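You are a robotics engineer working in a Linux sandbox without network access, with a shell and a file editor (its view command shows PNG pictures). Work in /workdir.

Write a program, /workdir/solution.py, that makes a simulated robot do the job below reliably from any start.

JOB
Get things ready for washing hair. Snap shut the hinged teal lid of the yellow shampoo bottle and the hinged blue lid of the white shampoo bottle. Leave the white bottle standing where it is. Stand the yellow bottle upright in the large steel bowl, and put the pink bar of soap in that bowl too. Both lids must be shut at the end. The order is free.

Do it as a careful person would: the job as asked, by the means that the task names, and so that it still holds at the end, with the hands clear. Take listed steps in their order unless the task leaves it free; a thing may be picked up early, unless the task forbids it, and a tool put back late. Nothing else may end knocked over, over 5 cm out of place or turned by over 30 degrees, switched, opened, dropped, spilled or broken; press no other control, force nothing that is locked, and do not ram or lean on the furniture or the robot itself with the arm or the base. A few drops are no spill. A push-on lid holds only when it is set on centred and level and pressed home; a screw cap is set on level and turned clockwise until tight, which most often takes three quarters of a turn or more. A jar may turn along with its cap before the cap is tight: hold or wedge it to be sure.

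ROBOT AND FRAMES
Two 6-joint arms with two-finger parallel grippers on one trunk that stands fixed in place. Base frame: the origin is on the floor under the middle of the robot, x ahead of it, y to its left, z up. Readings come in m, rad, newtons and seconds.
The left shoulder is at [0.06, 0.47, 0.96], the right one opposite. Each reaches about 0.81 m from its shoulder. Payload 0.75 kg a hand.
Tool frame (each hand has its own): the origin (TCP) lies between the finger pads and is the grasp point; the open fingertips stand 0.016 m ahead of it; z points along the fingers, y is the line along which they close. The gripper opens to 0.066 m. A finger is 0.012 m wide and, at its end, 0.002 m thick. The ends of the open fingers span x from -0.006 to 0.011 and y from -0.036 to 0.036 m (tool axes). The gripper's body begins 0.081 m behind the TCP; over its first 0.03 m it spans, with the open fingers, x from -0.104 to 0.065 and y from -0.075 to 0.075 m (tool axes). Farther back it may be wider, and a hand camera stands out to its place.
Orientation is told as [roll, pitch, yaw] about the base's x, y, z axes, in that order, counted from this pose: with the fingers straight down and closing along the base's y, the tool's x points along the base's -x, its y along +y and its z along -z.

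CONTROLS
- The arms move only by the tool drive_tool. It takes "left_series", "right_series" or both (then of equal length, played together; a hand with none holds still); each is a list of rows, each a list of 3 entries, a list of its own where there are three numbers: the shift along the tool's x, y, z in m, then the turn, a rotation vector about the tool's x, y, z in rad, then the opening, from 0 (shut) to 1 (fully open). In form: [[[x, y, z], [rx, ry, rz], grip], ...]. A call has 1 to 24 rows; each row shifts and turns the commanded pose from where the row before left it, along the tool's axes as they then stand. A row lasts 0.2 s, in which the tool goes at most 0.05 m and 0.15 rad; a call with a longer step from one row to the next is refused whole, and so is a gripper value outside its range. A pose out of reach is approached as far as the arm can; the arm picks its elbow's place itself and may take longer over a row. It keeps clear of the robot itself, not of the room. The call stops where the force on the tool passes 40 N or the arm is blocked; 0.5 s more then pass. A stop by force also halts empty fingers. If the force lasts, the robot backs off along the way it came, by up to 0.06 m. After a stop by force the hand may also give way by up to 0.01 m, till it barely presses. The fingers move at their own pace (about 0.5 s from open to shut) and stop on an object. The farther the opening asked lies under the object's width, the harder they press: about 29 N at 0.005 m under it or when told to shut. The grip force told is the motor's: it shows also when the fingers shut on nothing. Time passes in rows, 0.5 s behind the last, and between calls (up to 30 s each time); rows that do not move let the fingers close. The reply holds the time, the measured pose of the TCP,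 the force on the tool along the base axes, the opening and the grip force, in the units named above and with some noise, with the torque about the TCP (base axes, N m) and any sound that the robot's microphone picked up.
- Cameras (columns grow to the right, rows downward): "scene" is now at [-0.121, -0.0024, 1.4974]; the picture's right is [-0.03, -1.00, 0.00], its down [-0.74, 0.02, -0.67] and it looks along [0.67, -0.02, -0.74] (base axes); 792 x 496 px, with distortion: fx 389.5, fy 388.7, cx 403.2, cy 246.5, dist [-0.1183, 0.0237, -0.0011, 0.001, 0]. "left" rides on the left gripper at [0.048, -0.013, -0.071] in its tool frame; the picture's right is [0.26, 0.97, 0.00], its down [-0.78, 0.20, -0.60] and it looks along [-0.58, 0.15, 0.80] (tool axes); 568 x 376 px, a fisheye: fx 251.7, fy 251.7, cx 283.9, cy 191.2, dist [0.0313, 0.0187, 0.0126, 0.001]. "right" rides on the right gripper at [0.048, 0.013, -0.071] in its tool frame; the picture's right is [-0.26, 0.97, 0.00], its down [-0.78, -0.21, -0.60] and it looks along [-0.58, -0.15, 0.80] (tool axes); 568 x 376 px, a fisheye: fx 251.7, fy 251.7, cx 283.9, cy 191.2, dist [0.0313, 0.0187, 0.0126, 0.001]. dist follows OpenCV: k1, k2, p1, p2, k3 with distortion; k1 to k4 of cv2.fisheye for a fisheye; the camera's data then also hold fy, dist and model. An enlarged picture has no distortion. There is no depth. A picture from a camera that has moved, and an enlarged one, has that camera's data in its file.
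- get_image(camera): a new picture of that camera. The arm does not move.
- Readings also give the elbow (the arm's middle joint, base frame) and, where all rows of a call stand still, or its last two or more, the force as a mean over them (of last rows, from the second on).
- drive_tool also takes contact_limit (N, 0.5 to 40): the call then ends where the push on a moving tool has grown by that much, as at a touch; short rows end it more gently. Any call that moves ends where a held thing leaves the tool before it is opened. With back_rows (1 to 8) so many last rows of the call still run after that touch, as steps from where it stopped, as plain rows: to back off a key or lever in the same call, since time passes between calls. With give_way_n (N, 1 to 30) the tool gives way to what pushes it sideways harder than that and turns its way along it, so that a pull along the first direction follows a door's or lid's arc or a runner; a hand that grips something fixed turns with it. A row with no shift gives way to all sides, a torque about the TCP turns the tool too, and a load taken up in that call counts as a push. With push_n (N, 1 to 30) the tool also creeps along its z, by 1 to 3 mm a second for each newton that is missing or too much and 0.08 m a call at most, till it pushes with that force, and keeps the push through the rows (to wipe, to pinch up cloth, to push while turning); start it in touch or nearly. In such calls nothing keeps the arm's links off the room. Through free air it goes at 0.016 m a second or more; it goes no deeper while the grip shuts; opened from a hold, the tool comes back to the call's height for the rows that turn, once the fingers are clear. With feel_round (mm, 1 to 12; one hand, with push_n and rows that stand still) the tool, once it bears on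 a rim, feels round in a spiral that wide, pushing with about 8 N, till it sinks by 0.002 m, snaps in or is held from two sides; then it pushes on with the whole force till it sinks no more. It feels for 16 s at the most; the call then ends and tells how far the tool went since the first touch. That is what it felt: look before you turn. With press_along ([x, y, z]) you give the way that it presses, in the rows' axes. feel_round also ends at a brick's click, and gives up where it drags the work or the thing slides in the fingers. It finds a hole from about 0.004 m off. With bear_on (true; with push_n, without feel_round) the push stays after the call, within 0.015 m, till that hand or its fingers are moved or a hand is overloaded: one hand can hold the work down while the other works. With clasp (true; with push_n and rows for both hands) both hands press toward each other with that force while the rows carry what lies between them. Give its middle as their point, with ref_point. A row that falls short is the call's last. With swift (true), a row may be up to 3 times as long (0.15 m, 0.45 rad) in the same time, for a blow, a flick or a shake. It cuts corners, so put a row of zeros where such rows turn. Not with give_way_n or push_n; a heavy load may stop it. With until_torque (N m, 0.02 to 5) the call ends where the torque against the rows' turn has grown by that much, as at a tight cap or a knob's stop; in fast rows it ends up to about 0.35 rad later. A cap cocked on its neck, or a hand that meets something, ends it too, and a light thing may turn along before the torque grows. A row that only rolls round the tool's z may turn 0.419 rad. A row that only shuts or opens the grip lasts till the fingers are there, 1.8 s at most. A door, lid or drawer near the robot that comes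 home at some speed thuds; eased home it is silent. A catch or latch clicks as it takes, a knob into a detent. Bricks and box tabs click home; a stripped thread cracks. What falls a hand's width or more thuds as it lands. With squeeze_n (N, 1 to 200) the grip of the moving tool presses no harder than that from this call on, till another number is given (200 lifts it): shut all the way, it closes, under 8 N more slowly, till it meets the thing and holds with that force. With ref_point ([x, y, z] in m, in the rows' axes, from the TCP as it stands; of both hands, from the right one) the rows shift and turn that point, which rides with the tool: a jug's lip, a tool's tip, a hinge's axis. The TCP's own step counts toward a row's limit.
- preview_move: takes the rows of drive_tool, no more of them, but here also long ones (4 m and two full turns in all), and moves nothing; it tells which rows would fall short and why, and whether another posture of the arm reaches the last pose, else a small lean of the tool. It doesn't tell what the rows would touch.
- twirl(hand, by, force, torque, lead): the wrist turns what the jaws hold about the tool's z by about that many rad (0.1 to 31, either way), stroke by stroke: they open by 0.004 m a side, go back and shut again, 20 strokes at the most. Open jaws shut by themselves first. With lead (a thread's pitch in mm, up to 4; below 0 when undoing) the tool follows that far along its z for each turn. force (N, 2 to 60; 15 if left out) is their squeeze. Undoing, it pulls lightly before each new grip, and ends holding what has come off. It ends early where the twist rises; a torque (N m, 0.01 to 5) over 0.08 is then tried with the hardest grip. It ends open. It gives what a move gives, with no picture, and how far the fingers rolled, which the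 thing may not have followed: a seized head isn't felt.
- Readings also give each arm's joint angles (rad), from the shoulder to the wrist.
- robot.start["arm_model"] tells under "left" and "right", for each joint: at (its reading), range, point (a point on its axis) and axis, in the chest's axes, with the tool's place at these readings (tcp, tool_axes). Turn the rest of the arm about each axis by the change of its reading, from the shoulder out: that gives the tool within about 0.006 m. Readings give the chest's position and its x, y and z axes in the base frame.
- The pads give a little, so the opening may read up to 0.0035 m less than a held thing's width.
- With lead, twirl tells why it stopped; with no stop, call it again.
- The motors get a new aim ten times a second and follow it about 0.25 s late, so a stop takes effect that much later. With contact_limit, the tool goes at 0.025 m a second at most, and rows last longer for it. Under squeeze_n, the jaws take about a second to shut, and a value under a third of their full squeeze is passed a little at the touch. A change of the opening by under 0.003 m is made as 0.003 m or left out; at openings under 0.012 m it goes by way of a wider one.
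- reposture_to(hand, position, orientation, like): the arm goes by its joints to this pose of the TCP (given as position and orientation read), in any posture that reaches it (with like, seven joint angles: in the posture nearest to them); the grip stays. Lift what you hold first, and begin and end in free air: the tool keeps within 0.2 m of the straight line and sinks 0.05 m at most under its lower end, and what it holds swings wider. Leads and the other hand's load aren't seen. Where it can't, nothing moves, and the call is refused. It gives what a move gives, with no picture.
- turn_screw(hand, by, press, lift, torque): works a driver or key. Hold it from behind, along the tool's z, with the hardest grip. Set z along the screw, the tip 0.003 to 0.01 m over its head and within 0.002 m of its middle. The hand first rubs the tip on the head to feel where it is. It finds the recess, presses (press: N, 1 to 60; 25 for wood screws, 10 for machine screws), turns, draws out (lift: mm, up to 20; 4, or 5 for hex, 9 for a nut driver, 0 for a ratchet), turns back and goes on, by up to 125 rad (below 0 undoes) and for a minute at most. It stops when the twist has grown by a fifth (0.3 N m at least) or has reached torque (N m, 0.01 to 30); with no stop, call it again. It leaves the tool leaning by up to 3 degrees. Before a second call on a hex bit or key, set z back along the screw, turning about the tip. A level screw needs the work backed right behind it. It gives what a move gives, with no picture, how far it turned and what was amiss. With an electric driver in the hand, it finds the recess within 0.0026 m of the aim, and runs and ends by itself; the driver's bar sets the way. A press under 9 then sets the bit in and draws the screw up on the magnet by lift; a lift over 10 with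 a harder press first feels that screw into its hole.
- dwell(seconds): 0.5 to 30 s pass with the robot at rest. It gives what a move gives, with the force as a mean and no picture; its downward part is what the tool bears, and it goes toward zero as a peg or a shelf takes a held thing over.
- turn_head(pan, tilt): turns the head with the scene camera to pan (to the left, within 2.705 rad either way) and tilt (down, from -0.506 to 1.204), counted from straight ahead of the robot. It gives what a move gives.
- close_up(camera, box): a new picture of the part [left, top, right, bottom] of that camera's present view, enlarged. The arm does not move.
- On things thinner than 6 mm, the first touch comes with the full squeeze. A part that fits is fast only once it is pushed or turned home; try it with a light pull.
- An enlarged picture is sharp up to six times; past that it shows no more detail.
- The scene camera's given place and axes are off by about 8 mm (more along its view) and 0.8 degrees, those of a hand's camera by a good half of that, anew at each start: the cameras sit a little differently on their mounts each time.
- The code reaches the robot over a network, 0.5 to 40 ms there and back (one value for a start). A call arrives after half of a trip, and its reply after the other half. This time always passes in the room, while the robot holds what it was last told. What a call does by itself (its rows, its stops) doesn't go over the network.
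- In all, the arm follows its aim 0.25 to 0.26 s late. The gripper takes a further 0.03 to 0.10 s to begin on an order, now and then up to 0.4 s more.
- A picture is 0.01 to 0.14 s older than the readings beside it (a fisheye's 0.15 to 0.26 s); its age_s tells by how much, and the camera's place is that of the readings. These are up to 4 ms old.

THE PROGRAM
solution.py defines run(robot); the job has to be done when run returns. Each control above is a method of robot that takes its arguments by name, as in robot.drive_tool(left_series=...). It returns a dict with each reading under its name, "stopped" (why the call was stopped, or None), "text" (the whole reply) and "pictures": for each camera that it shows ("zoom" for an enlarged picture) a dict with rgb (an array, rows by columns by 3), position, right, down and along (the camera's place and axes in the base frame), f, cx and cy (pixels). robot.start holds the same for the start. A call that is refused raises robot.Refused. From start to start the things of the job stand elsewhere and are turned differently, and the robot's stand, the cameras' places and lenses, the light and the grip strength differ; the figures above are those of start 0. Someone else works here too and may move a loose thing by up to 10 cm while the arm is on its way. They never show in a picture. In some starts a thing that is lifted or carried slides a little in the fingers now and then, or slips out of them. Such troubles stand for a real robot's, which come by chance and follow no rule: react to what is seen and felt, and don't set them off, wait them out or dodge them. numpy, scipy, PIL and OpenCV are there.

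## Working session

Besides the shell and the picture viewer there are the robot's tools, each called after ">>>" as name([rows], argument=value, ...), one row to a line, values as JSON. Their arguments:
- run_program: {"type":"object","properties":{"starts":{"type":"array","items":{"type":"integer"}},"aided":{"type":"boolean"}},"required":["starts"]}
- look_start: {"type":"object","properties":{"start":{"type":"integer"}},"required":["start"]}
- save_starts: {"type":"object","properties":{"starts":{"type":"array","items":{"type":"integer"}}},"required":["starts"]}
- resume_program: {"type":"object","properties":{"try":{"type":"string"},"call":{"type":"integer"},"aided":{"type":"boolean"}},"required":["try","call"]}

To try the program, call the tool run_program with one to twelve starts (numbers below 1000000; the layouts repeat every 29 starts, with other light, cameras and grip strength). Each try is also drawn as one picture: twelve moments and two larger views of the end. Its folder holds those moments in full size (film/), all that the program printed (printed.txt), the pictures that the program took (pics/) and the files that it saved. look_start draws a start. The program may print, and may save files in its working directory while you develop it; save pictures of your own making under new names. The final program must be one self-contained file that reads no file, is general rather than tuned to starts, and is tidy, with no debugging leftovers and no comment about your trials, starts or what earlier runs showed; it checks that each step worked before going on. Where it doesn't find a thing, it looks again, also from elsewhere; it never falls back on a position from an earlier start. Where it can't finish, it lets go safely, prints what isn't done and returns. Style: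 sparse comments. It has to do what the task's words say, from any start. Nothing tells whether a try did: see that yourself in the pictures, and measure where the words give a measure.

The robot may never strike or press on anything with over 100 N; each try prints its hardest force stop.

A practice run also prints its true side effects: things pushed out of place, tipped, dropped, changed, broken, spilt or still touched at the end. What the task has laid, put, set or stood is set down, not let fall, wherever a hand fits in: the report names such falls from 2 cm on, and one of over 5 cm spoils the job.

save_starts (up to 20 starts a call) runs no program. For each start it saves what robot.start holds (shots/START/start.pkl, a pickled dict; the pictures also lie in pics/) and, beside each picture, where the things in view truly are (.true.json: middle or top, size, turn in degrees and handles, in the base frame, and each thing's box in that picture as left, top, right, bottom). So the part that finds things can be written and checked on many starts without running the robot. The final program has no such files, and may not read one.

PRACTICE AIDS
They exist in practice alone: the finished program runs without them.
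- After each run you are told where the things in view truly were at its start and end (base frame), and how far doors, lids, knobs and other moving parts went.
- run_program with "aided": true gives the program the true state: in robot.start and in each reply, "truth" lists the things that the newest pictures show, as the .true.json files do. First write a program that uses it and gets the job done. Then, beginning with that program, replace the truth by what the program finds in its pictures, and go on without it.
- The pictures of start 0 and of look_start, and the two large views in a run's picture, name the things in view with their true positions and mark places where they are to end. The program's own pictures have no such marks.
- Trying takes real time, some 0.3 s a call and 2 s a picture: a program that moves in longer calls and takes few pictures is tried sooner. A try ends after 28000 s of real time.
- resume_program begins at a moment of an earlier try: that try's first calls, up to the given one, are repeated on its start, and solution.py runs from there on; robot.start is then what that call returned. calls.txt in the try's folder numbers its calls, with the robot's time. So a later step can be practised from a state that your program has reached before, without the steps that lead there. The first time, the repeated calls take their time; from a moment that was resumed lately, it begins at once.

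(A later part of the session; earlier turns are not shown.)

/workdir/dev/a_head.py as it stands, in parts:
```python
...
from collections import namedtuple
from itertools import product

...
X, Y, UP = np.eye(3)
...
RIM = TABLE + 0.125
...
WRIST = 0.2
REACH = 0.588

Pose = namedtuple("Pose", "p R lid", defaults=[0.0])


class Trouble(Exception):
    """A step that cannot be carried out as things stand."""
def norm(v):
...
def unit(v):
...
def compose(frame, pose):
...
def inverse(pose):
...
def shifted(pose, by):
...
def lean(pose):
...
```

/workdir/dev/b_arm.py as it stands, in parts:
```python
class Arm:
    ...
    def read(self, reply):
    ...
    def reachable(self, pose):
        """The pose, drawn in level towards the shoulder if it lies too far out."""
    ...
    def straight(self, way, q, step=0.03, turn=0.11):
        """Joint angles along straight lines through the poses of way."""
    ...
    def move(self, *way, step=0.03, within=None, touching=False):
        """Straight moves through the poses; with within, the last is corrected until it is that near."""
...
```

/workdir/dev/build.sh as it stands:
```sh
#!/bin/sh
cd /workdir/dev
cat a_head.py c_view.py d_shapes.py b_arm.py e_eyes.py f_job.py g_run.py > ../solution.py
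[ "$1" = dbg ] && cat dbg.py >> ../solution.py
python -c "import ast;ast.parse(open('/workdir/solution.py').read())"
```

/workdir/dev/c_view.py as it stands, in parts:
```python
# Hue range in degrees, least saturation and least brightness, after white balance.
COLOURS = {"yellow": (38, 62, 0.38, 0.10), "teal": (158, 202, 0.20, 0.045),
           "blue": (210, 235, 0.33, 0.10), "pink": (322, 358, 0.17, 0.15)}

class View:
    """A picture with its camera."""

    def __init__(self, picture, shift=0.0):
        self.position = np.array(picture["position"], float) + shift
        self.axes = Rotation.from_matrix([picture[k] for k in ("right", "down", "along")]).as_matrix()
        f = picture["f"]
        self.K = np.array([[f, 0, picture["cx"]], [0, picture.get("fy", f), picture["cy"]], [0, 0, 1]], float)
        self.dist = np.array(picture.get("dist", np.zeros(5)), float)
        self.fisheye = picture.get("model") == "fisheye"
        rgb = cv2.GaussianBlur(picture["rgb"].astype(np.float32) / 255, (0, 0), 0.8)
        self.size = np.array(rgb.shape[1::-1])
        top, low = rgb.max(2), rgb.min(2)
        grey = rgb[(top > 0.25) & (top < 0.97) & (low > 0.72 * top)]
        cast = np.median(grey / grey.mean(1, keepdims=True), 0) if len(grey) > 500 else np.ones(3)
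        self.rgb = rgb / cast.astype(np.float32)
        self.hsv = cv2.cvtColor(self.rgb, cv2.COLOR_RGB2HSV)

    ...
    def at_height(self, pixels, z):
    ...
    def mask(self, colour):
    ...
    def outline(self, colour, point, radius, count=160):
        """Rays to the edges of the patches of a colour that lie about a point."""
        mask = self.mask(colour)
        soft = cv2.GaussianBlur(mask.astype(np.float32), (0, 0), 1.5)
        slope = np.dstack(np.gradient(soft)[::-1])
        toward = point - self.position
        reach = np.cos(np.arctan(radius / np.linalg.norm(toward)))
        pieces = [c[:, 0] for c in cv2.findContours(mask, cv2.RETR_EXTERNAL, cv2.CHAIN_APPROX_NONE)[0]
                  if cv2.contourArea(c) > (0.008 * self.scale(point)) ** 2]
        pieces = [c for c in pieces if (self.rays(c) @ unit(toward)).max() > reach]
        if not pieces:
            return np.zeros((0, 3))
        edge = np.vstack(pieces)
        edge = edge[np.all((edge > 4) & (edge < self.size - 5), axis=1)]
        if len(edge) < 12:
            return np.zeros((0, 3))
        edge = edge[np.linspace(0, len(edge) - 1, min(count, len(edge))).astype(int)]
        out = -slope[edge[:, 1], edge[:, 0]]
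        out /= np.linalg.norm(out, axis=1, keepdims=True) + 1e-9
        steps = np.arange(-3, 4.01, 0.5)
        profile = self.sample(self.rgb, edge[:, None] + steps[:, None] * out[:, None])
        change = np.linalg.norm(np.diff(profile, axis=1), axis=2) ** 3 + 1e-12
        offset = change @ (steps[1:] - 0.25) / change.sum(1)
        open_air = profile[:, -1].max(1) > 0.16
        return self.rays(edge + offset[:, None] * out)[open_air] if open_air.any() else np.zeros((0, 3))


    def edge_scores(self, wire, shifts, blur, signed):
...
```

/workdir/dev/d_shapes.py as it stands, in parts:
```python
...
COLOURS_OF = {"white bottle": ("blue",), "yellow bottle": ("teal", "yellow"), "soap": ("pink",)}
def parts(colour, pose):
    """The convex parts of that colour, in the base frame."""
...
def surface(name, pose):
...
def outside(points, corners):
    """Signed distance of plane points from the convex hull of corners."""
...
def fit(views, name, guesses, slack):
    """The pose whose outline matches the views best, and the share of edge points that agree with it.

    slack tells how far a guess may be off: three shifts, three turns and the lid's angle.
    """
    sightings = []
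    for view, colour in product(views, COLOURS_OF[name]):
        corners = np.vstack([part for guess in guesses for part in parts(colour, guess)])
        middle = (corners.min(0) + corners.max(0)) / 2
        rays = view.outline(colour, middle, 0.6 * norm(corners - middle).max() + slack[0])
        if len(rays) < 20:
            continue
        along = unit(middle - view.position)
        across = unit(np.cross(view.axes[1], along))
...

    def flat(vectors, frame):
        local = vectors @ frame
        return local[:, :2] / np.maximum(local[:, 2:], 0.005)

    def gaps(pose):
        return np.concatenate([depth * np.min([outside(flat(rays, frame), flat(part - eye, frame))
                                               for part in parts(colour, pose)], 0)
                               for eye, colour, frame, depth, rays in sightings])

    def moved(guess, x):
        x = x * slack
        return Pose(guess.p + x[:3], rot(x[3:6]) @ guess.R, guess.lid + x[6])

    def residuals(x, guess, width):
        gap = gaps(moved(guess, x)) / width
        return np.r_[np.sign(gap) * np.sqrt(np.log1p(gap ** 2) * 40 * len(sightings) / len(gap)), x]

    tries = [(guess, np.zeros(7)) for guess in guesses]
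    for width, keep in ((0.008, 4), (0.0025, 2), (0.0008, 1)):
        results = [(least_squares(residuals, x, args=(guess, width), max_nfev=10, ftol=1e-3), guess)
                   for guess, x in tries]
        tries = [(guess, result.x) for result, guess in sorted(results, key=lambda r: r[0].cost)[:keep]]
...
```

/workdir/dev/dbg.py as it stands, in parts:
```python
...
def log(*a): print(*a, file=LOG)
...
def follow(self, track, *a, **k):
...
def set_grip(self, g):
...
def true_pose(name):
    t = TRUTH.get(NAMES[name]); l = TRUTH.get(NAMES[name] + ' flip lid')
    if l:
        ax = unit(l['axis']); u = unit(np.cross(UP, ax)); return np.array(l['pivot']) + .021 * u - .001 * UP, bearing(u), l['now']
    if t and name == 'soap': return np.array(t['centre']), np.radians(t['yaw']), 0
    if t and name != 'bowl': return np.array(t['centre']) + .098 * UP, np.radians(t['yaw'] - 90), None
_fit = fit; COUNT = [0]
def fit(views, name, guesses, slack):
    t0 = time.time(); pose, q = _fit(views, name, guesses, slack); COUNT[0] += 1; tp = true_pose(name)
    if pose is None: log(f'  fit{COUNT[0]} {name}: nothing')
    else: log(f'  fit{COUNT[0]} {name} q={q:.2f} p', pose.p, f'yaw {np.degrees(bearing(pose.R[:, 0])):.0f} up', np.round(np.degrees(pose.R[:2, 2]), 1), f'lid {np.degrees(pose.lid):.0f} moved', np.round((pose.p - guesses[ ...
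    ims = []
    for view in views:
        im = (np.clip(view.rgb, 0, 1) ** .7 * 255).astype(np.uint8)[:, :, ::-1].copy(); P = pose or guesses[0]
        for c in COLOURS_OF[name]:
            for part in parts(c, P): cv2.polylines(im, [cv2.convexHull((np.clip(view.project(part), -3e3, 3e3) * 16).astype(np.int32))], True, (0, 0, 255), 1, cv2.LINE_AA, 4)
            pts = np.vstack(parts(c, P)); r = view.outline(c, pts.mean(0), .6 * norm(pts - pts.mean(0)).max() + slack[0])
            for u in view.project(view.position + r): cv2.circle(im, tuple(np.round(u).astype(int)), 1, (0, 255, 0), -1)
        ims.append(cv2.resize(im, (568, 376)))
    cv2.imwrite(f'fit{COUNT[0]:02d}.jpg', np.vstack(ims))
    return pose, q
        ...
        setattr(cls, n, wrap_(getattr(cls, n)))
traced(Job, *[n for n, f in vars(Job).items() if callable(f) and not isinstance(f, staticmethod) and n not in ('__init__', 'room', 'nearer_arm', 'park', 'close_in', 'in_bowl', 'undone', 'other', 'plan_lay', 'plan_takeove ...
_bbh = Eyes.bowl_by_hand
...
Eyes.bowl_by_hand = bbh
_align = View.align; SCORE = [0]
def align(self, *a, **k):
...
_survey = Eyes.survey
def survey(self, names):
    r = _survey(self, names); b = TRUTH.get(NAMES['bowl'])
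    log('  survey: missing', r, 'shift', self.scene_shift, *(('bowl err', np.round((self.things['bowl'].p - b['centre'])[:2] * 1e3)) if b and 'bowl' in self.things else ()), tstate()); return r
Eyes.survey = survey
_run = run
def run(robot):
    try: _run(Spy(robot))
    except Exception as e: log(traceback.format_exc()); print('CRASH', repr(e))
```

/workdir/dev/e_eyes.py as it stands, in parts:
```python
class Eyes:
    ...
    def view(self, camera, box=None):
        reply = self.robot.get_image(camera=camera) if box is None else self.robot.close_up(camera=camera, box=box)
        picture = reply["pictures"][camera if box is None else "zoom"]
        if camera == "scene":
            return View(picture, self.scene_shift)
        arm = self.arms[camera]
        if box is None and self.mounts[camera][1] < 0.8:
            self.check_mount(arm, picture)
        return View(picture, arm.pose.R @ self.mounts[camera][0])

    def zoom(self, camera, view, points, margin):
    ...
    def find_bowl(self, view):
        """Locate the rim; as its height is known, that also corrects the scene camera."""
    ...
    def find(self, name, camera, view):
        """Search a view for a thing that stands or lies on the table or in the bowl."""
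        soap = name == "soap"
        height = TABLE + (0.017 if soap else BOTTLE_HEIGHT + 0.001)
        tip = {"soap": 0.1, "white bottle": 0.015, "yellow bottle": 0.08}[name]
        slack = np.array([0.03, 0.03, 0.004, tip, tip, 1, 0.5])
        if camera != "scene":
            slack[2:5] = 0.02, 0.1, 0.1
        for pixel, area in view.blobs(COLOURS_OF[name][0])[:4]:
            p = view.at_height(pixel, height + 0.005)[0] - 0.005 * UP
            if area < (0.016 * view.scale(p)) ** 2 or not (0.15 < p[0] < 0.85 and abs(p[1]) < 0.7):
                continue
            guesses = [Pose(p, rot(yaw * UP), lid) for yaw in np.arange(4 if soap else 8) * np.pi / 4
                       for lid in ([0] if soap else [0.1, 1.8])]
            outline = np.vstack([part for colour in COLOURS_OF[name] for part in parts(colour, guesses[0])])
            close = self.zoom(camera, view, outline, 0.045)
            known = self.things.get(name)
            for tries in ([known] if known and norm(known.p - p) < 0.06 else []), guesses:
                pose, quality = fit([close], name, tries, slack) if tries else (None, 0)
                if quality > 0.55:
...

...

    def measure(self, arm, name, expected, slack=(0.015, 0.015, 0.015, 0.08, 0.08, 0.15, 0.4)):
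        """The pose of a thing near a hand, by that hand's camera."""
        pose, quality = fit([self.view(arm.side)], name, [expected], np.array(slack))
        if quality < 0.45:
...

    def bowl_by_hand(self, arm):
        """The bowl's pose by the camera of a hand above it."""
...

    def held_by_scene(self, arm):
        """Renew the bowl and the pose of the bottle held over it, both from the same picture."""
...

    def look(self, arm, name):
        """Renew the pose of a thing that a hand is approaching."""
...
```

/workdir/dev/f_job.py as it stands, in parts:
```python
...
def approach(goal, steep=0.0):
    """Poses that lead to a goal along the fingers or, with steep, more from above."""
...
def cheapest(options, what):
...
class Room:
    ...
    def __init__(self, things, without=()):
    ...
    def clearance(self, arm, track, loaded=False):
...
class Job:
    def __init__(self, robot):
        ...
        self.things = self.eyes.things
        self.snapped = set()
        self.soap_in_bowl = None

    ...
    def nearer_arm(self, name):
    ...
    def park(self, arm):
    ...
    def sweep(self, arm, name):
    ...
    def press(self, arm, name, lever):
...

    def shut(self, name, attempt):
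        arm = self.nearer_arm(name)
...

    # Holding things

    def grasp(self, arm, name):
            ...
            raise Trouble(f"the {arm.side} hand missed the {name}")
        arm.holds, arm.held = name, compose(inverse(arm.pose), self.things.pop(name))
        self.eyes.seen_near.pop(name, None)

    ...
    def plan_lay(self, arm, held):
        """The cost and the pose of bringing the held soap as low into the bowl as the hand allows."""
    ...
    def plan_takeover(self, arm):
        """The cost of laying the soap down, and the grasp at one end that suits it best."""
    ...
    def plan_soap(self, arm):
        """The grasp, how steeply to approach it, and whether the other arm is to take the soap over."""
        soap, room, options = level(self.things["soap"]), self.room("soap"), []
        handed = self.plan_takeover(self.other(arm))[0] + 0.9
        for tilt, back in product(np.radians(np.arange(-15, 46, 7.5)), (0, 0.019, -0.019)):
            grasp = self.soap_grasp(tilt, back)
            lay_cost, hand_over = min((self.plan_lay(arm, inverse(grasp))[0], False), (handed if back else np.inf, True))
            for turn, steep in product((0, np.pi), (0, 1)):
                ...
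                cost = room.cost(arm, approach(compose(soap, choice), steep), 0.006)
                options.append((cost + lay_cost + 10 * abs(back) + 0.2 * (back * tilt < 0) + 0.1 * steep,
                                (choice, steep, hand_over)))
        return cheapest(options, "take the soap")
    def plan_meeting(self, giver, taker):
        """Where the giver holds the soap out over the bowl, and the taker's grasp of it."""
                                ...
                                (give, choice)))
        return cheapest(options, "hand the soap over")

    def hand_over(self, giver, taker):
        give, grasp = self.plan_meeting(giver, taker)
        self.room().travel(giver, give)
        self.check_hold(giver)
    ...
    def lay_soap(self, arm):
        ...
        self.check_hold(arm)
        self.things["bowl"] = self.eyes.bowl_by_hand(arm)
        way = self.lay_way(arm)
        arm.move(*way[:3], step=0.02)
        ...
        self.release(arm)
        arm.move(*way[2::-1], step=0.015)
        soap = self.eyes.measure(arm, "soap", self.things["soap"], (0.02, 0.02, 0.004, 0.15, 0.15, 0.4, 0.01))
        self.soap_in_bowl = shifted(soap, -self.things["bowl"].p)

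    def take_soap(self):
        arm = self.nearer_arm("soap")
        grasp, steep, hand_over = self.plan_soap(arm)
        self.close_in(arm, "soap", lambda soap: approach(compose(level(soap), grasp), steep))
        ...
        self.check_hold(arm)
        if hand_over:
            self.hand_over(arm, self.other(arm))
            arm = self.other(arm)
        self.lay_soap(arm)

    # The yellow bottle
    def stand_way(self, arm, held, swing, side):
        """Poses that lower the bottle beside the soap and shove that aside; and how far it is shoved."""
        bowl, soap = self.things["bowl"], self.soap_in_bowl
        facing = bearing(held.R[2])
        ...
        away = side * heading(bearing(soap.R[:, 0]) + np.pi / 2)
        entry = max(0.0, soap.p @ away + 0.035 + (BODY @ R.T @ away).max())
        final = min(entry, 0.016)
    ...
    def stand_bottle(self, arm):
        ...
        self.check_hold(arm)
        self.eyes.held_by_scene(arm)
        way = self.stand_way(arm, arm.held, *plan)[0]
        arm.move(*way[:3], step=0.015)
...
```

View /workdir/m.png

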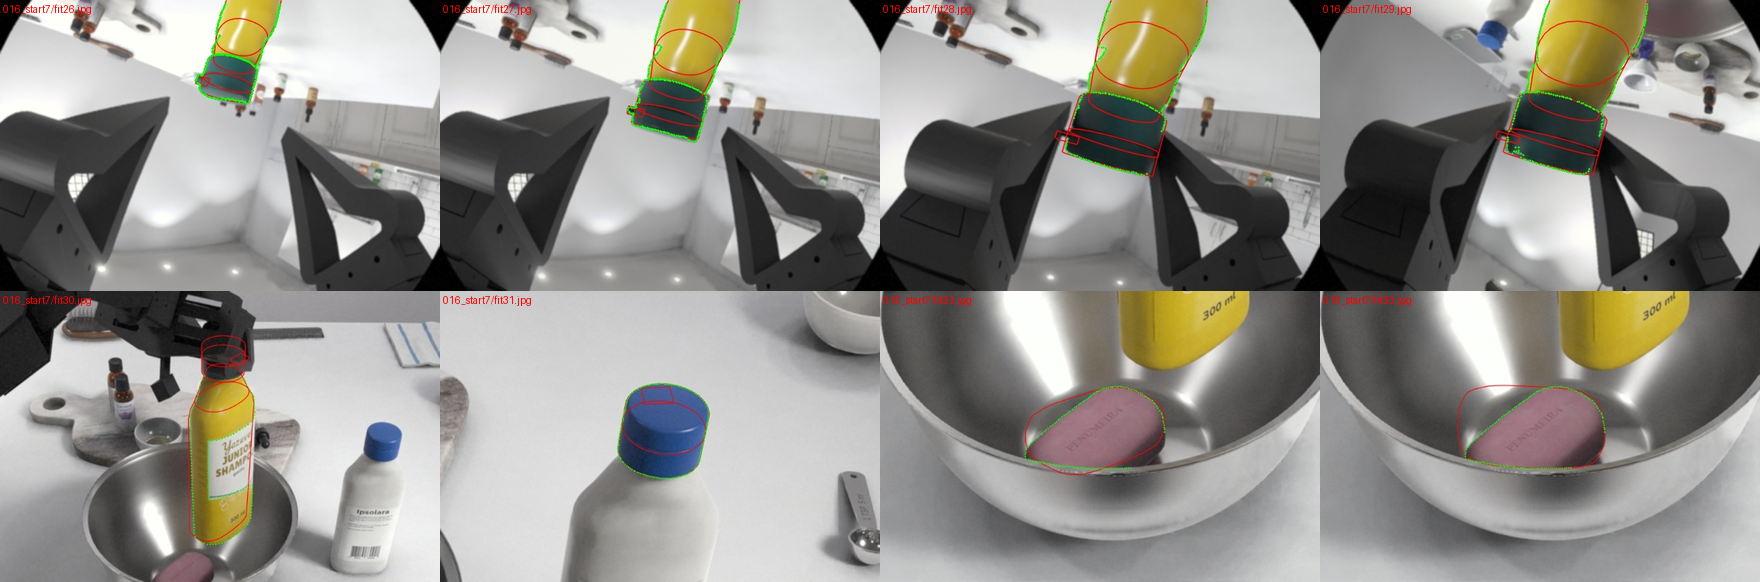

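```bash
cd /workdir/dev; ls ../runs/016_start7/pics | grep png | tail -16 | tr '\n' ' '; cat >> offline.py <<'E'
import json, glob
def load(path):
    path = path.replace('.png', ''); d = json.load(open(path + '.json')); d['rgb'] = cv2.imread(path + '.png')[:, :, ::-1]; return d
E
cat > t_mask.py <<'E'
exec(open('/workdir/dev/offline.py').read())
ims=[]
for a in sys.argv[1:]:
    path,c=a.split(':'); v=View(load('/workdir/runs/'+path)); m=v.mask(c)
    im=(np.clip(v.rgb,0,1)*255).astype(np.uint8)[:,:,::-1].copy(); cv2.drawContours(im,cv2.findContours(m,cv2.RETR_LIST,cv2.CHAIN_APPROX_NONE)[0],-1,(0,255,0),1)
    s=cv2.applyColorMap((np.clip(v.hsv[...,1]*1.6,0,1)*255).astype(np.uint8),cv2.COLORMAP_TURBO)
    ims.append(np.vstack([cv2.resize(x,(int(330*x.shape[1]/x.shape[0]),330)) for x in (im,s)])); print(a,v.size)
cv2.imwrite('/workdir/m.png',np.hstack(ims))
E
```

```text
095_scene.png 096_zoom.png 097_zoom.png 098_zoom.png 099_zoom.png 103_left.png 106_left.png 113_left.png 117_left.png 118_scene.png 119_zoom.png 120_zoom.png 121_scene.png 122_zoom.png 123_zoom.png 124_zoom.png 
```

```bash
cd /workdir/dev; python t_mask.py 016_start7/pics/120_zoom:yellow 016_start7/pics/099_zoom:pink 015_start22/pics/136_zoom:pink 015_start22/pics/127_right:pink
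```

```text
016_start7/pics/120_zoom:yellow [792 498]
016_start7/pics/099_zoom:pink [792 498]
015_start22/pics/136_zoom:pink [792 498]
015_start22/pics/127_right:pink [568 376]
```

View /workdir/m.png

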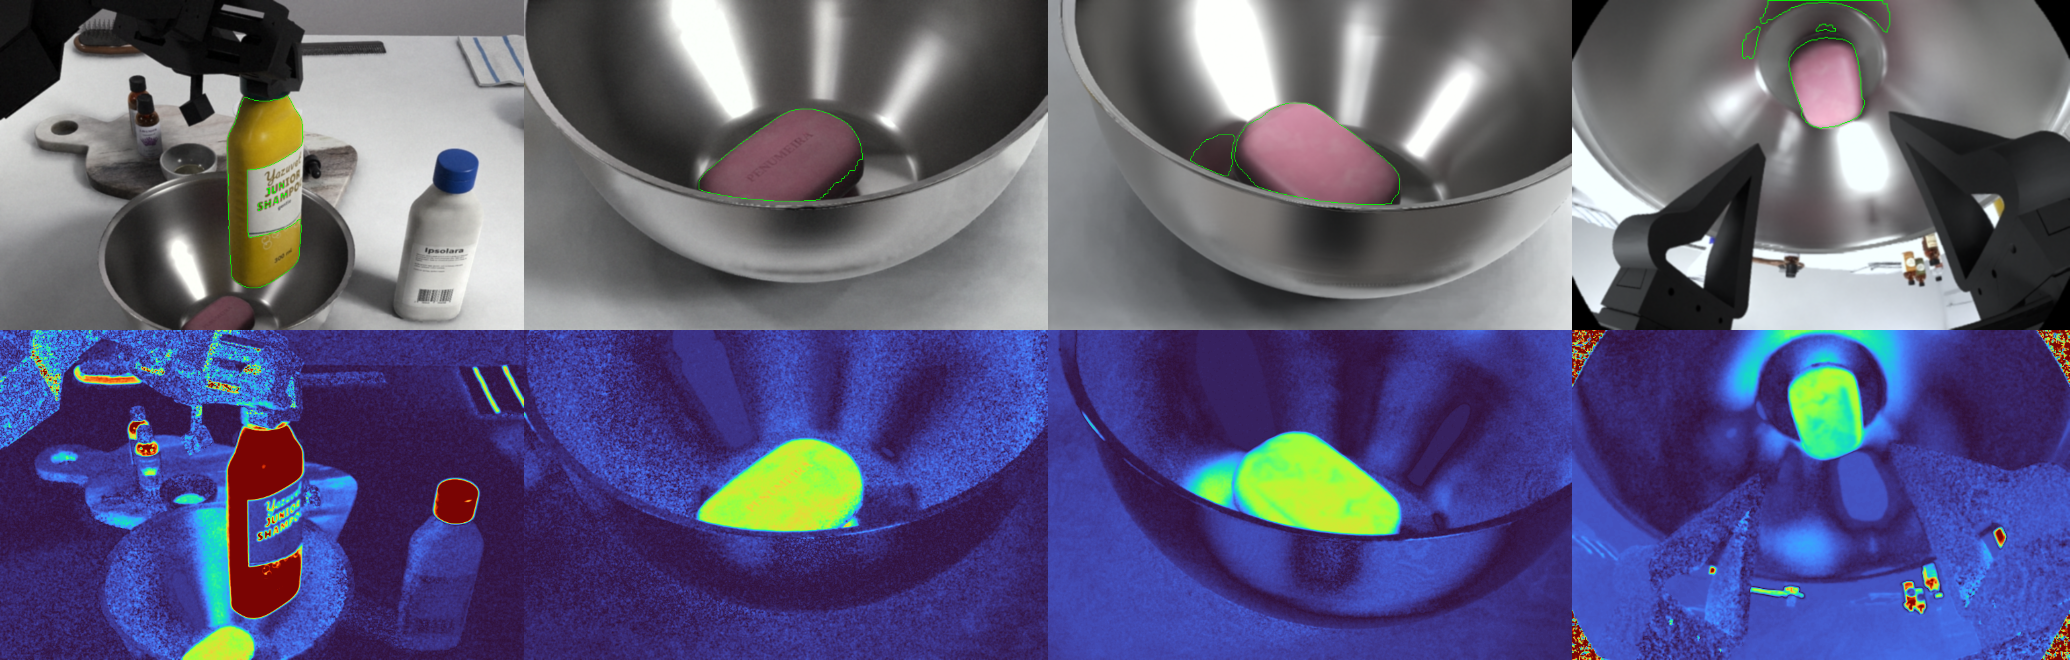

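```bash
cd /workdir/dev; python - <<'E'
s=open('c_view.py').read()
s=s.replace('"yellow": (38, 62, 0.38, 0.10)','"yellow": (38, 62, 0.45, 0.10)').replace('"pink": (322, 358, 0.17, 0.15)','"pink": (322, 358, 0.17, 0.10)')
s=s.replace('''    def __init__(self, picture, shift=0.0):
''','''    def __init__(self, picture, shift=0.0, bowl=None):
        self.bowl = bowl
''')
s=s.replace('''        edge = np.vstack(pieces)
''','''        largest = max(map(cv2.contourArea, pieces))
        edge = np.vstack([c for c in pieces if cv2.contourArea(c) > 0.2 * largest])
''')
s=s.replace('''        open_air = profile[:, -1].max(1) > 0.16
        return self.rays(edge + offset[:, None] * out)[open_air] if open_air.any() else np.zeros((0, 3))

''','''        edge = edge + offset[:, None] * out
        free = profile[:, -1].max(1) > min(0.16, 0.4 * np.median(profile[:, 0].max(1)))
        if self.bowl:
            free &= np.abs(norm(self.at_height(edge, RIM) - self.bowl.p) - 0.125) > 0.009
        return self.rays(edge)[free]
''')
open('c_view.py','w').write(s)

s=open('d_shapes.py').read()
old=s[s.index("    sightings = []"):s.index("    def gaps(pose)")]
new='''    def flat(vectors, frame):
        local = vectors @ frame
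        return local[:, :2] / np.maximum(local[:, 2:], 0.005)

    sightings = []
    for colour in COLOURS_OF[name]:
        corners = np.vstack([part for guess in guesses for part in parts(colour, guess)])
        middle = (corners.min(0) + corners.max(0)) / 2
        along, depth = unit(middle - view.position), norm(middle - view.position)
        across = unit(np.cross(view.axes[1], along))
        frame = np.c_[across, np.cross(along, across), along]
        rays = view.outline(colour, middle, 0.6 * norm(corners - middle).max() + slack[0])
        edge = flat(rays[rays @ along > 0.3], frame)
        if len(edge) >= 20 and colour in ("pink", "yellow"):
            edge = edge[depth * outside(edge, edge) > -0.002]
        if len(edge) >= 20:
            sightings.append((colour, frame, depth, edge))
    if not sightings:
        return None, 0.0

'''
s=s.replace(old,new)
s=s.replace('''        return np.concatenate([depth * np.min([outside(flat(rays, frame), flat(part - eye, frame))
                                               for part in parts(colour, pose)], 0)
                               for eye, colour, frame, depth, rays in sightings])''','''        return np.concatenate([depth * np.min([outside(edge, flat(part - view.position, frame))
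                                               for part in parts(colour, pose)], 0)
                               for colour, frame, depth, edge in sightings])''')
s=s.replace("def fit(views, name","def fit(view, name").replace("matches the views best","matches the view best")
open('d_shapes.py','w').write(s)

s=open('e_eyes.py').read()
s=s.replace("fit([close], ","fit(close, ").replace("fit([self.view(arm.side)], ","fit(self.view(arm.side), ")
s=s.replace("return View(picture, self.scene_shift)",'return View(picture, self.scene_shift, self.things.get("bowl"))')
old=s[s.index("    def bowl_by_hand"):s.index("    def held_by_scene")]
s=s.replace(old,"")
old=s[s.index("    def held_by_scene"):s.index("    def look(self")]
new='''    def measure_load(self, arm):
        """Measure a load over the bowl with the scene camera, so that both share its errors."""
        view, expected = self.view("scene"), compose(arm.pose, arm.held)
        close = self.zoom("scene", view, surface(arm.holds, expected), 0.04)
        pose, quality = fit(close, arm.holds, [expected], np.array([0.02, 0.02, 0.005, 0.08, 0.08, 0.1, 0.01]))
        if quality < 0.45:
            raise Trouble(f"the {arm.holds} is not seen over the bowl")
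        arm.held = compose(inverse(arm.pose), pose)

    def check_bowl(self):
        expected = self.things["bowl"]
        if self.survey(["bowl"]) or norm(self.things["bowl"].p - expected.p) > 0.02:
            raise Trouble("the bowl is not where it was")

'''
s=s.replace(old,new)
old=s[s.index("    def survey"):s.index("    def measure(")]
new='''    def survey(self, names):
        """Look for things with the scene camera; returns those that were not found."""
        view, found = self.view("scene"), []
        for name in names:
            pose = self.find_bowl(view) if name == "bowl" else self.find(name, "scene", view)
            if pose:
                self.things[name] = pose
                found.append(name)
        for name in self.seen_near.keys() & found:
            error = (self.seen_near[name].p - self.things[name].p) * [1, 1, 0]
            if norm(error) < 0.05 * self.trust:
                self.scene_shift = self.scene_shift + self.trust * error
                self.things.update({other: shifted(self.things[other], self.trust * error) for other in found})
                self.trust = 0.5
        self.seen_near.clear()
        return [name for name in names if name not in found]

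'''
s=s.replace(old,new)
open('e_eyes.py','w').write(s)

s=open('f_job.py').read()
s=s.replace('''        self.things["bowl"] = self.eyes.bowl_by_hand(arm)
''','''        self.eyes.check_bowl()
''')
s=s.replace('''        self.eyes.held_by_scene(arm)
''','''        self.eyes.check_bowl()
        self.eyes.measure_load(arm)
''')
s=s.replace('''        arm.move(*way[2::-1], step=0.015)
        soap = self.eyes.measure(arm, "soap", self.things["soap"], (0.02, 0.02, 0.004, 0.15, 0.15, 0.4, 0.01))
''','''        arm.move(*way[2:0:-1], step=0.015)
        soap = self.eyes.measure(arm, "soap", self.things["soap"], (0.02, 0.02, 0.004, 0.15, 0.15, 0.4, 0.01))
        arm.move(way[0])
''')
open('f_job.py','w').write(s)

s=open('dbg.py').read()
old=s[s.index("_bbh = "):s.index("_align = ")]
s=s.replace(old,"")
s=s.replace("def fit(views, name, guesses, slack):","def fit(view, name, guesses, slack):").replace("_fit(views,","_fit(view,").replace("for view in views:","for view in [view]:")
s=s.replace("log('  survey: missing', r,","log('  survey: missing', r, 'score %.2f' % SCORE[0],")
s=s.replace("    if t and name != 'bowl': return","    if t and name != 'bowl': return")
open('dbg.py','w').write(s)
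E
./build.sh dbg
```

```text
(no output)
```

>>> run_program(starts=[7], aided=true)

```text
start 7: the program ran to its end; ended at 160 s after 114 calls; force stops 0; side effects: none; picture: runs/017_start7/film.png
truly, at the start (base frame, m): shampoo bottle flip lid middle [0.502, -0.19, 1.066], turned to 100.0 degrees (shut 0.0, open 150.0); junior shampoo bottle flip lid middle [0.511, 0.35, 1.064], turned to 110.0 degrees (shut 0.0, open 150.0); junior shampoo bottle middle [0.525, 0.322, 0.947], turned 26.0 degrees; steel mixing bowl middle [0.494, 0.036, 0.912], turned 91.0 degrees; bar of soap middle [0.394, 0.326, 0.865], turned 16.0 degrees; shampoo bottle middle [0.53, -0.19, 0.947], turned 90.0 degrees
truly, at the end (base frame, m): shampoo bottle flip lid middle [0.53, -0.19, 1.05], turned to -0.0 degrees (shut 0.0, open 150.0); junior shampoo bottle flip lid middle [0.48, 0.018, 1.054], turned to -0.0 degrees (shut 0.0, open 150.0); junior shampoo bottle middle [0.48, 0.018, 0.951], turned -48.0 degrees; steel mixing bowl middle [0.494, 0.036, 0.912], turned 91.0 degrees; bar of soap middle [0.514, 0.058, 0.869], turned -42.0 degrees
truly, parts that move: shampoo bottle flip lid turns from 0 (shut) to 150 (open) degrees: 100 at the start, -0 to 100 on the way, -0 at the end; junior shampoo bottle flip lid turns from 0 (shut) to 150 (open) degrees: 110 at the start, -0 to 110 on the way, -0 at the end; right table drawer slides from 0 (shut) to 320 (open) mm: 0 at the start, 0 to 0 on the way, 0 at the end; left bulb wall of the blue bottle slides from 0 (shut) to 4 (open) mm: -0 at the start, -0 to -0 on the way, -0 at the end; right bulb wall of the blue bottle slides from 0 (shut) to 4 (open) mm: -0 at the start, -0 to -0 on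 the way, -0 at the end; left table drawer slides from 0 (shut) to 320 (open) mm: 0 at the start, 0 to 0 on the way, 0 at the end
['soap']
```

```bash
cd /workdir; R=runs/017_start7; sed -n '/> lay_soap/,$p' $R/log.txt | grep -v "white bottle q" | cut -c1-200 | awk '/> take_bottle/{s=1} /> stand_bottle/{s=0} !s'
```

```text
> lay_soap
  #69 l t=96.8 to [0.489 0.046 1.031] err [-0.1 -1.8 -0.9] 0.7d F [-17.  18. -10.] q [ 0.68 -0.    1.4  -0.01] dq 0.02 op 0.0533 s[0.487, 0.046, 1.021] y-42 t1
  fit21 soap q=0.94 p [0.487 0.046 1.02 ] yaw -46 up [3.  3.4] lid 0 moved [-0.   0.9 -0.5] | err [ 0.1 -0.1 -1.2] -3.9d lid 0 0.0s
  survey: missing [] score 0.62 shift [ 0.006 -0.001 -0.02 ] bowl err [2. 2.] 
  #73 l t=100.3 to [0.493 0.041 0.903] err [ 1.5  2.3 -0.7] 1.0d F [ 3. -4.  5.] q [1.06 0.01 0.99 0.01] dq 0.01 op 0.0533 s[0.493, 0.044, 0.893] y-40 t1
  #74 l t=101.8 to [0.493 0.041 0.878] err [-0.5 -0.9  0.4] 0.9d F [ 5. -5.  7.] q [ 1.11 -0.01  0.92 -0.01] dq 0.01 op 0.0533 s[0.491, 0.041, 0.869] y-42 t1
> release
  #75 grip 1.0 0.066 0.1 s[0.492, 0.041, 0.869] y-42 t0
  #76 l t=105.4 to [0.493 0.041 0.97 ] err [-0.5 -0.9 -0.8] 0.6d F [-0. -0. -8.] q [ 0.9  -0.01  1.18 -0.  ] dq 0.01 op 0.066 
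  fit22 soap q=0.97 p [0.495 0.043 0.871] yaw -45 up [ 4.6 -0.7] lid 0 moved [5.8 0.7 5.8] | err [3.3 1.6 2.2] -2.9d lid 0 0.0s
  #78 l t=106.9 to [0.488 0.046 1.032] err [-0.3  0.1 -6.9] 0.6d F [-15.  15. -10.] q [ 0.72  0.    1.38 -0.  ] dq 0.02 op 0.066 
  #80 l t=113.6 to [0.25 0.52 1.2 ] err [-2.4  2.5 -0.1] 1.4d F [-1.  1.  4.] q [ 1.5   0.03  2.06 -0.29] dq 0.04 op 0.066 
  fit24 yellow bottle q=0.99 p [0.525 0.322 1.048] yaw -64 up [-0.8 -0.3] lid 2 moved [-1.6 -0.8  1.2] | err [-0.1  0.5  3.5] 0.0d lid -0.0 0.0s
  fit25 soap q=1.00 p [0.501 0.045 0.866] yaw -43 up [4.5 7.6] lid 0 moved [11.3  3.5  0.7] | err [ 8.8  4.4 -2.9] -1.4d lid 0 0.0s
  survey: missing [] score 0.67 shift [ 0.006 -0.001 -0.019] bowl err [2. 2.] 
> stand_bottle
  #96 l t=141.9 to [ 0.463 -0.005  1.183] err [-3.1 -3.   0.3] 1.0d F [-18.  23. -20.] q [ 0.74 -0.12  1.04  0.08] dq 0.01 op 0.0401 y[0.45, -0.003, 1.092] y-45 t6
  fit29 yellow bottle q=0.84 p [ 0.455 -0.002  1.19 ] yaw -136 up [-0.4 -1.1] lid 1 moved [ 0.1  0.4 -0.3] | err [-4.1  0.4  2. ] -1.4d lid -0.0 0.1s
  survey: missing [] score 0.63 shift [ 0.006 -0.001 -0.019] bowl err [3. 3.] 
  fit30 yellow bottle q=0.95 p [ 0.457 -0.001  1.189] yaw -134 up [4.6 0.4] lid 1 moved [ 1.7  1.7 -0.6] | err [-2.3  2.1  1.4] 1.3d lid -0.0 0.0s
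  #102 l t=145.5 to [ 0.463 -0.007  1.091] err [ 3.   2.  -4.1] 0.7d F [ 16. -22.   3.] q [ 1.25 -0.19  0.59  0.1 ] dq 0.01 op 0.0401 y[0.463, 0.001, 0.995] y-47 t1
  #103 l t=147.0 to [ 0.462 -0.007  1.06 ] err [1.3 0.7 3.6] 0.6d F [ 3. -3.  4.] q [ 1.33 -0.23  0.5   0.14] dq 0.02 op 0.0401 y[0.463, -0.002, 0.972] y-47 t0
  #104 l t=149.5 to [0.489 0.02  1.047] err [-2.8 -3.1 -3.8] 0.8d F [ 0. -2.  3.] q [ 1.39 -0.06  0.43 -0.04] dq 0.02 op 0.0401 s[0.514, 0.058, 0.869] y-42 t6 y[0.483, 0.02, 0.952] y-48 t2
  #105 nudge [ 487.9   18.1 1043.6] [ 6. -6.  6.] s[0.514, 0.058, 0.869] y-42 t7 y[0.484, 0.02, 0.952] y-47 t2
  #106 nudge [ 488.8   17.9 1043.6] [ 5. -6.  7.] 
> release
  #107 grip 1.0 0.0658 0.0 y[0.482, 0.019, 0.951] y-48 t1
  #108 l t=154.6 to [0.454 0.053 1.087] err [-1.4 -0.   5.4] 1.0d F [ 13. -14.   2.] q [ 1.53 -0.03  0.47 -0.08] dq 0.03 op 0.0658 y[0.48, 0.018, 0.951] y-48 t0
  #109 l t=159.3 to [0.25 0.52 1.2 ] err [-0.3 -0.2  0.9] 1.1d F [ 1. -1. -9.] q [ 1.5   0.02  2.07 -0.27] dq 0.02 op 0.0658 
  fit32 yellow bottle q=0.93 p [0.486 0.021 1.044] yaw -137 up [-0.9 -0.4] lid 3 moved [ 0.6 -4.6 -4. ] | err [ 6.2  2.7 -4.7] 0.6d lid -0.0 0.0s
  fit33 soap q=0.33 p [0.503 0.091 0.865] yaw -29 up [ 7.3 13.5] lid 0 moved [ 2.3 45.6 -0.9] | err [-10.9  33.   -3.8] 12.9d lid 0 0.0s
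  fit34 soap q=0.31 p [0.504 0.091 0.866] yaw 162 up [5.5 6.7] lid 0 moved [-1.4  7.6 -0.5] | err [-9.8 32.6 -2.5] 23.6d lid 0 0.1s
  survey: missing ['soap'] score 0.70 shift [ 0.006 -0.001 -0.021] bowl err [1. 3.] 
```

View /workdir/runs/017_start7/film.png

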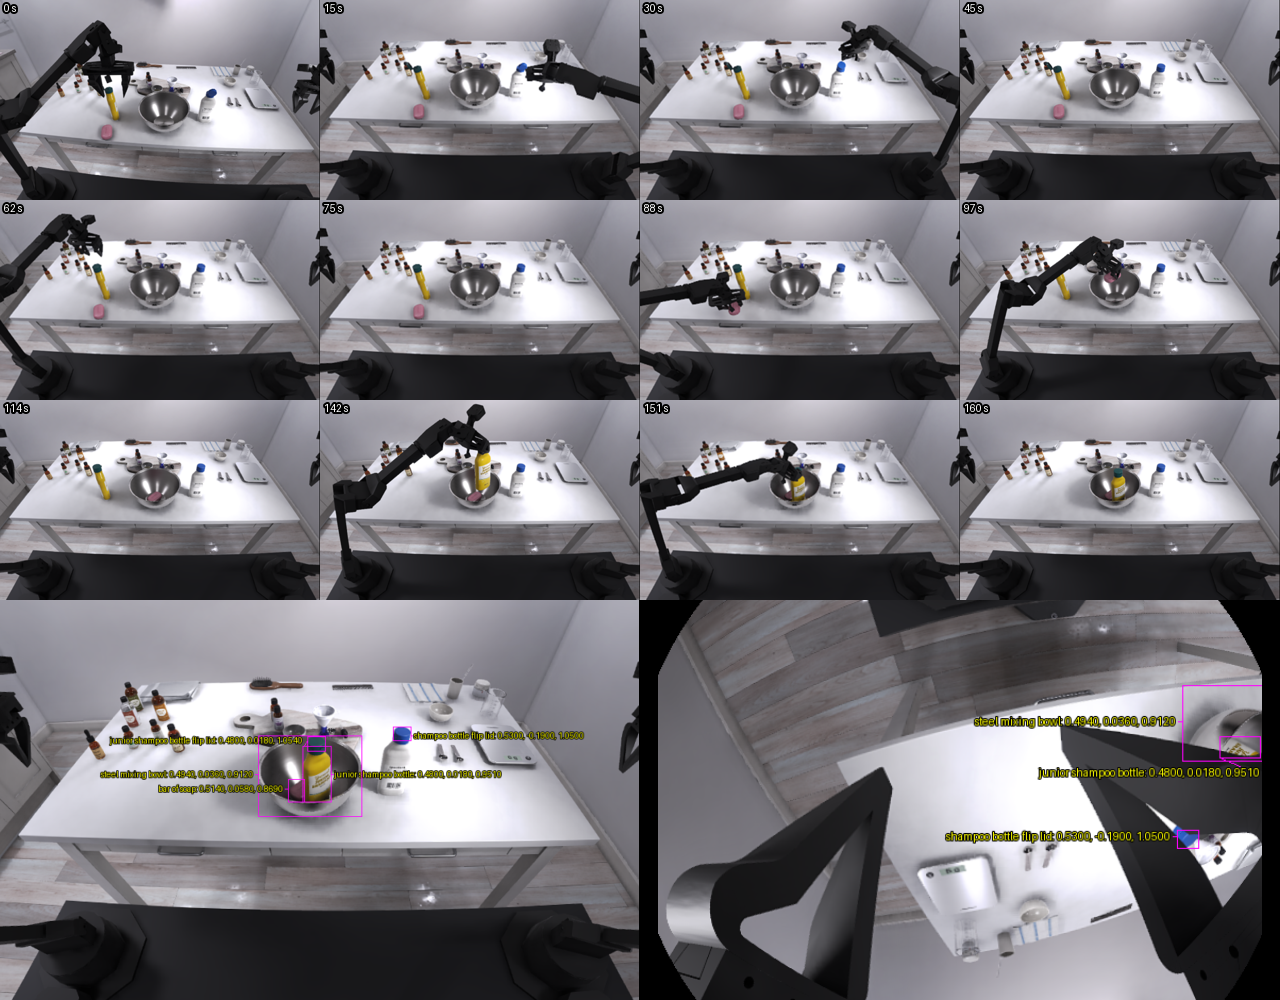

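```bash
cd /workdir/dev; python - <<'E'
s=open('f_job.py').read()
s=s.replace("self.snapped = set()\n        self.soap_in_bowl = None","self.snapped, self.presses = set(), 0")
old=s[s.index("    def shut(self"):s.index("    # Holding things")]
new='''    def shut(self, name):
        arm = self.nearer_arm(name)
        if self.things[name].lid > 0.6:
            self.sweep(arm, name)
        self.press(arm, name, 0.036)

'''
s=s.replace(old,new)
s=s.replace('''        return cheapest(options, "hand the soap over")

    def hand_over(self, giver, taker):
        give, grasp = self.plan_meeting(giver, taker)
''','''        return min(options, key=lambda option: option[0], default=(np.inf, None))

    def hand_over(self, giver, taker, give, grasp):
''')
s=s.replace('''        soap = self.eyes.measure(arm, "soap", self.things["soap"], (0.02, 0.02, 0.004, 0.15, 0.15, 0.4, 0.01))
        arm.move(way[0])
        self.soap_in_bowl = shifted(soap, -self.things["bowl"].p)
''','''        self.things["soap"] = self.eyes.measure(arm, "soap", self.things["soap"], (0.02, 0.02, 0.004, 0.15, 0.15, 0.4, 0.01))
        arm.move(way[0])

    def deliver_soap(self, arm):
        other = self.other(arm)
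        if self.plan_takeover(other)[0] + HANDOVER_COST < self.plan_lay(arm, arm.held)[0]:
            cost, meeting = self.plan_meeting(arm, other)
            if cost < np.inf:
                self.hand_over(arm, other, *meeting)
                arm = other
        self.lay_soap(arm)
''')
s=s.replace("grasp, steep, hand_over = self.plan_soap(arm)","grasp, steep = self.plan_soap(arm)")
s=s.replace('''        if hand_over:
            self.hand_over(arm, self.other(arm))
            arm = self.other(arm)
        self.lay_soap(arm)
''','''        self.deliver_soap(arm)
''')
s=s.replace('''"""The grasp, how steeply to approach it, and whether the other arm is to take the soap over."""''','''"""A grasp that suits laying the soap down or handing it over, and how steeply to approach it."""''')
s=s.replace("[0] + 0.9\n","[0] + HANDOVER_COST\n")
s=s.replace("lay_cost, hand_over = min((self.plan_lay(arm, inverse(grasp))[0], False), (handed if back else np.inf, True))","lay_cost = min(self.plan_lay(arm, inverse(grasp))[0], handed if back else np.inf)")
s=s.replace('''0.1 * steep,
                                (choice, steep, hand_over)))''','''0.1 * steep, (choice, steep)))''')
s=s.replace('''bowl, soap = self.things["bowl"], self.soap_in_bowl''','''bowl, soap = self.things["bowl"], self.things["soap"]''')
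s=s.replace("soap.p @ away + 0.035","(soap.p - bowl.p) @ away + 0.036")
s=s.replace('''        arm.holds, arm.held = name, compose(inverse(arm.pose), self.things.pop(name))
''','''        arm.holds, arm.held = name, compose(inverse(arm.pose), self.things.pop(name))
''')
s=s.rstrip()+'''

    # The whole job

    def withdraw(self, arm):
        """Bring a hand into free air after a step has ended or broken off."""
        if arm.holds and arm.opening < 0.025:
            arm.holds = None
        if arm.holds:
            self.things.pop(arm.holds, None)
            rise = RIM + 0.02 - surface(arm.holds, compose(arm.pose, arm.held))[:, 2].min()
            if rise > 0.01:
                arm.move(*[arm.reachable(shifted(arm.pose, part * rise * UP)) for part in (0.3, 0.6, 1)], step=0.015)
            return
        if arm.grip < 1:
            arm.set_grip(1.0)
        room = self.room()
        if room.clearance(arm, [arm.q]) < 0.02:
            tracks = [arm.straight([arm.reachable(approach(arm.pose, steep)[0])], arm.q, 0.012) for steep in (0, 0.5, 1)]
            arm.follow(max(tracks, key=lambda track: sum(room.clearance(arm, [q]) for q in track)))
        self.park(arm)

    def in_bowl(self, name):
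        return norm((self.things[name].p - self.things["bowl"].p)[:2]) < 0.075

    def take_stock(self):
        for arm in self.arms:
            self.withdraw(arm)
        carried = [arm.holds for arm in self.arms]
        wanted = ["bowl"] if any(carried) else ["bowl", *LIDDED, "soap"]
        missing = self.eyes.survey(wanted)
        if missing == ["soap"] and "soap" in self.things and self.in_bowl("soap"):
            missing = []
        if missing:
            raise Trouble(f"cannot find the {missing[0]}")
        self.snapped -= {name for name in LIDDED if name in wanted and self.things[name].lid > 0.3}

    def steps_left(self):
        steps = [("put down the " + arm.holds, partial(self.deliver_soap if arm.holds == "soap" else self.stand_bottle, arm))
                 for arm in self.arms if arm.holds]
        steps += [(f"snap the {name}'s lid shut", partial(self.shut, name)) for name in LIDDED if name not in self.snapped]
        if "soap" not in self.things or not self.in_bowl("soap"):
            steps.append(("put the soap in the bowl", self.take_soap))
        if "yellow bottle" not in self.things or not self.in_bowl("yellow bottle") or lean(self.things["yellow bottle"]) > 0.12:
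            steps.append(("stand the yellow bottle in the bowl", self.take_bottle))
        return steps


'''
open('f_job.py','w').write(s)
s=open('a_head.py').read()
s=s.replace("from itertools","from functools import partial\nfrom itertools").replace("REACH = 0.588\n",'REACH = 0.588\nHANDOVER_COST = 0.9\nLIDDED = ("white bottle", "yellow bottle")\n')
open('a_head.py','w').write(s)
s=open('dbg.py').read()
s=s.replace("'lifted')","'lifted', 'withdraw', 'steps_left')")
open('dbg.py','w').write(s)
E
cat > g_run.py <<'E'
def run(robot):
    job = Job(robot)
    robot.turn_head(pan=0, tilt=0.8)
    for _ in range(12):
        try:
            job.take_stock()
            steps = job.steps_left()
            if not steps:
                print("Done.")
                return
            steps[0][1]()
        except (Trouble, robot.Refused) as trouble:
            print("Trouble:", trouble)
    print("Not done:", "; ".join(what for what, _ in job.steps_left()))


E
./build.sh dbg; grep -n "def park" -A5 f_job.py
```

```text
95:    def park(self, arm):
96-        goal = Pose(np.array([0.25, 0.52 * arm.sign, 1.2]), aim(0, 0))
97-        if norm(arm.pose.p - goal.p) > 0.02:
98-            self.room().travel(arm, goal)
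99-
100-    def close_in(self, arm, name, way_for):
```

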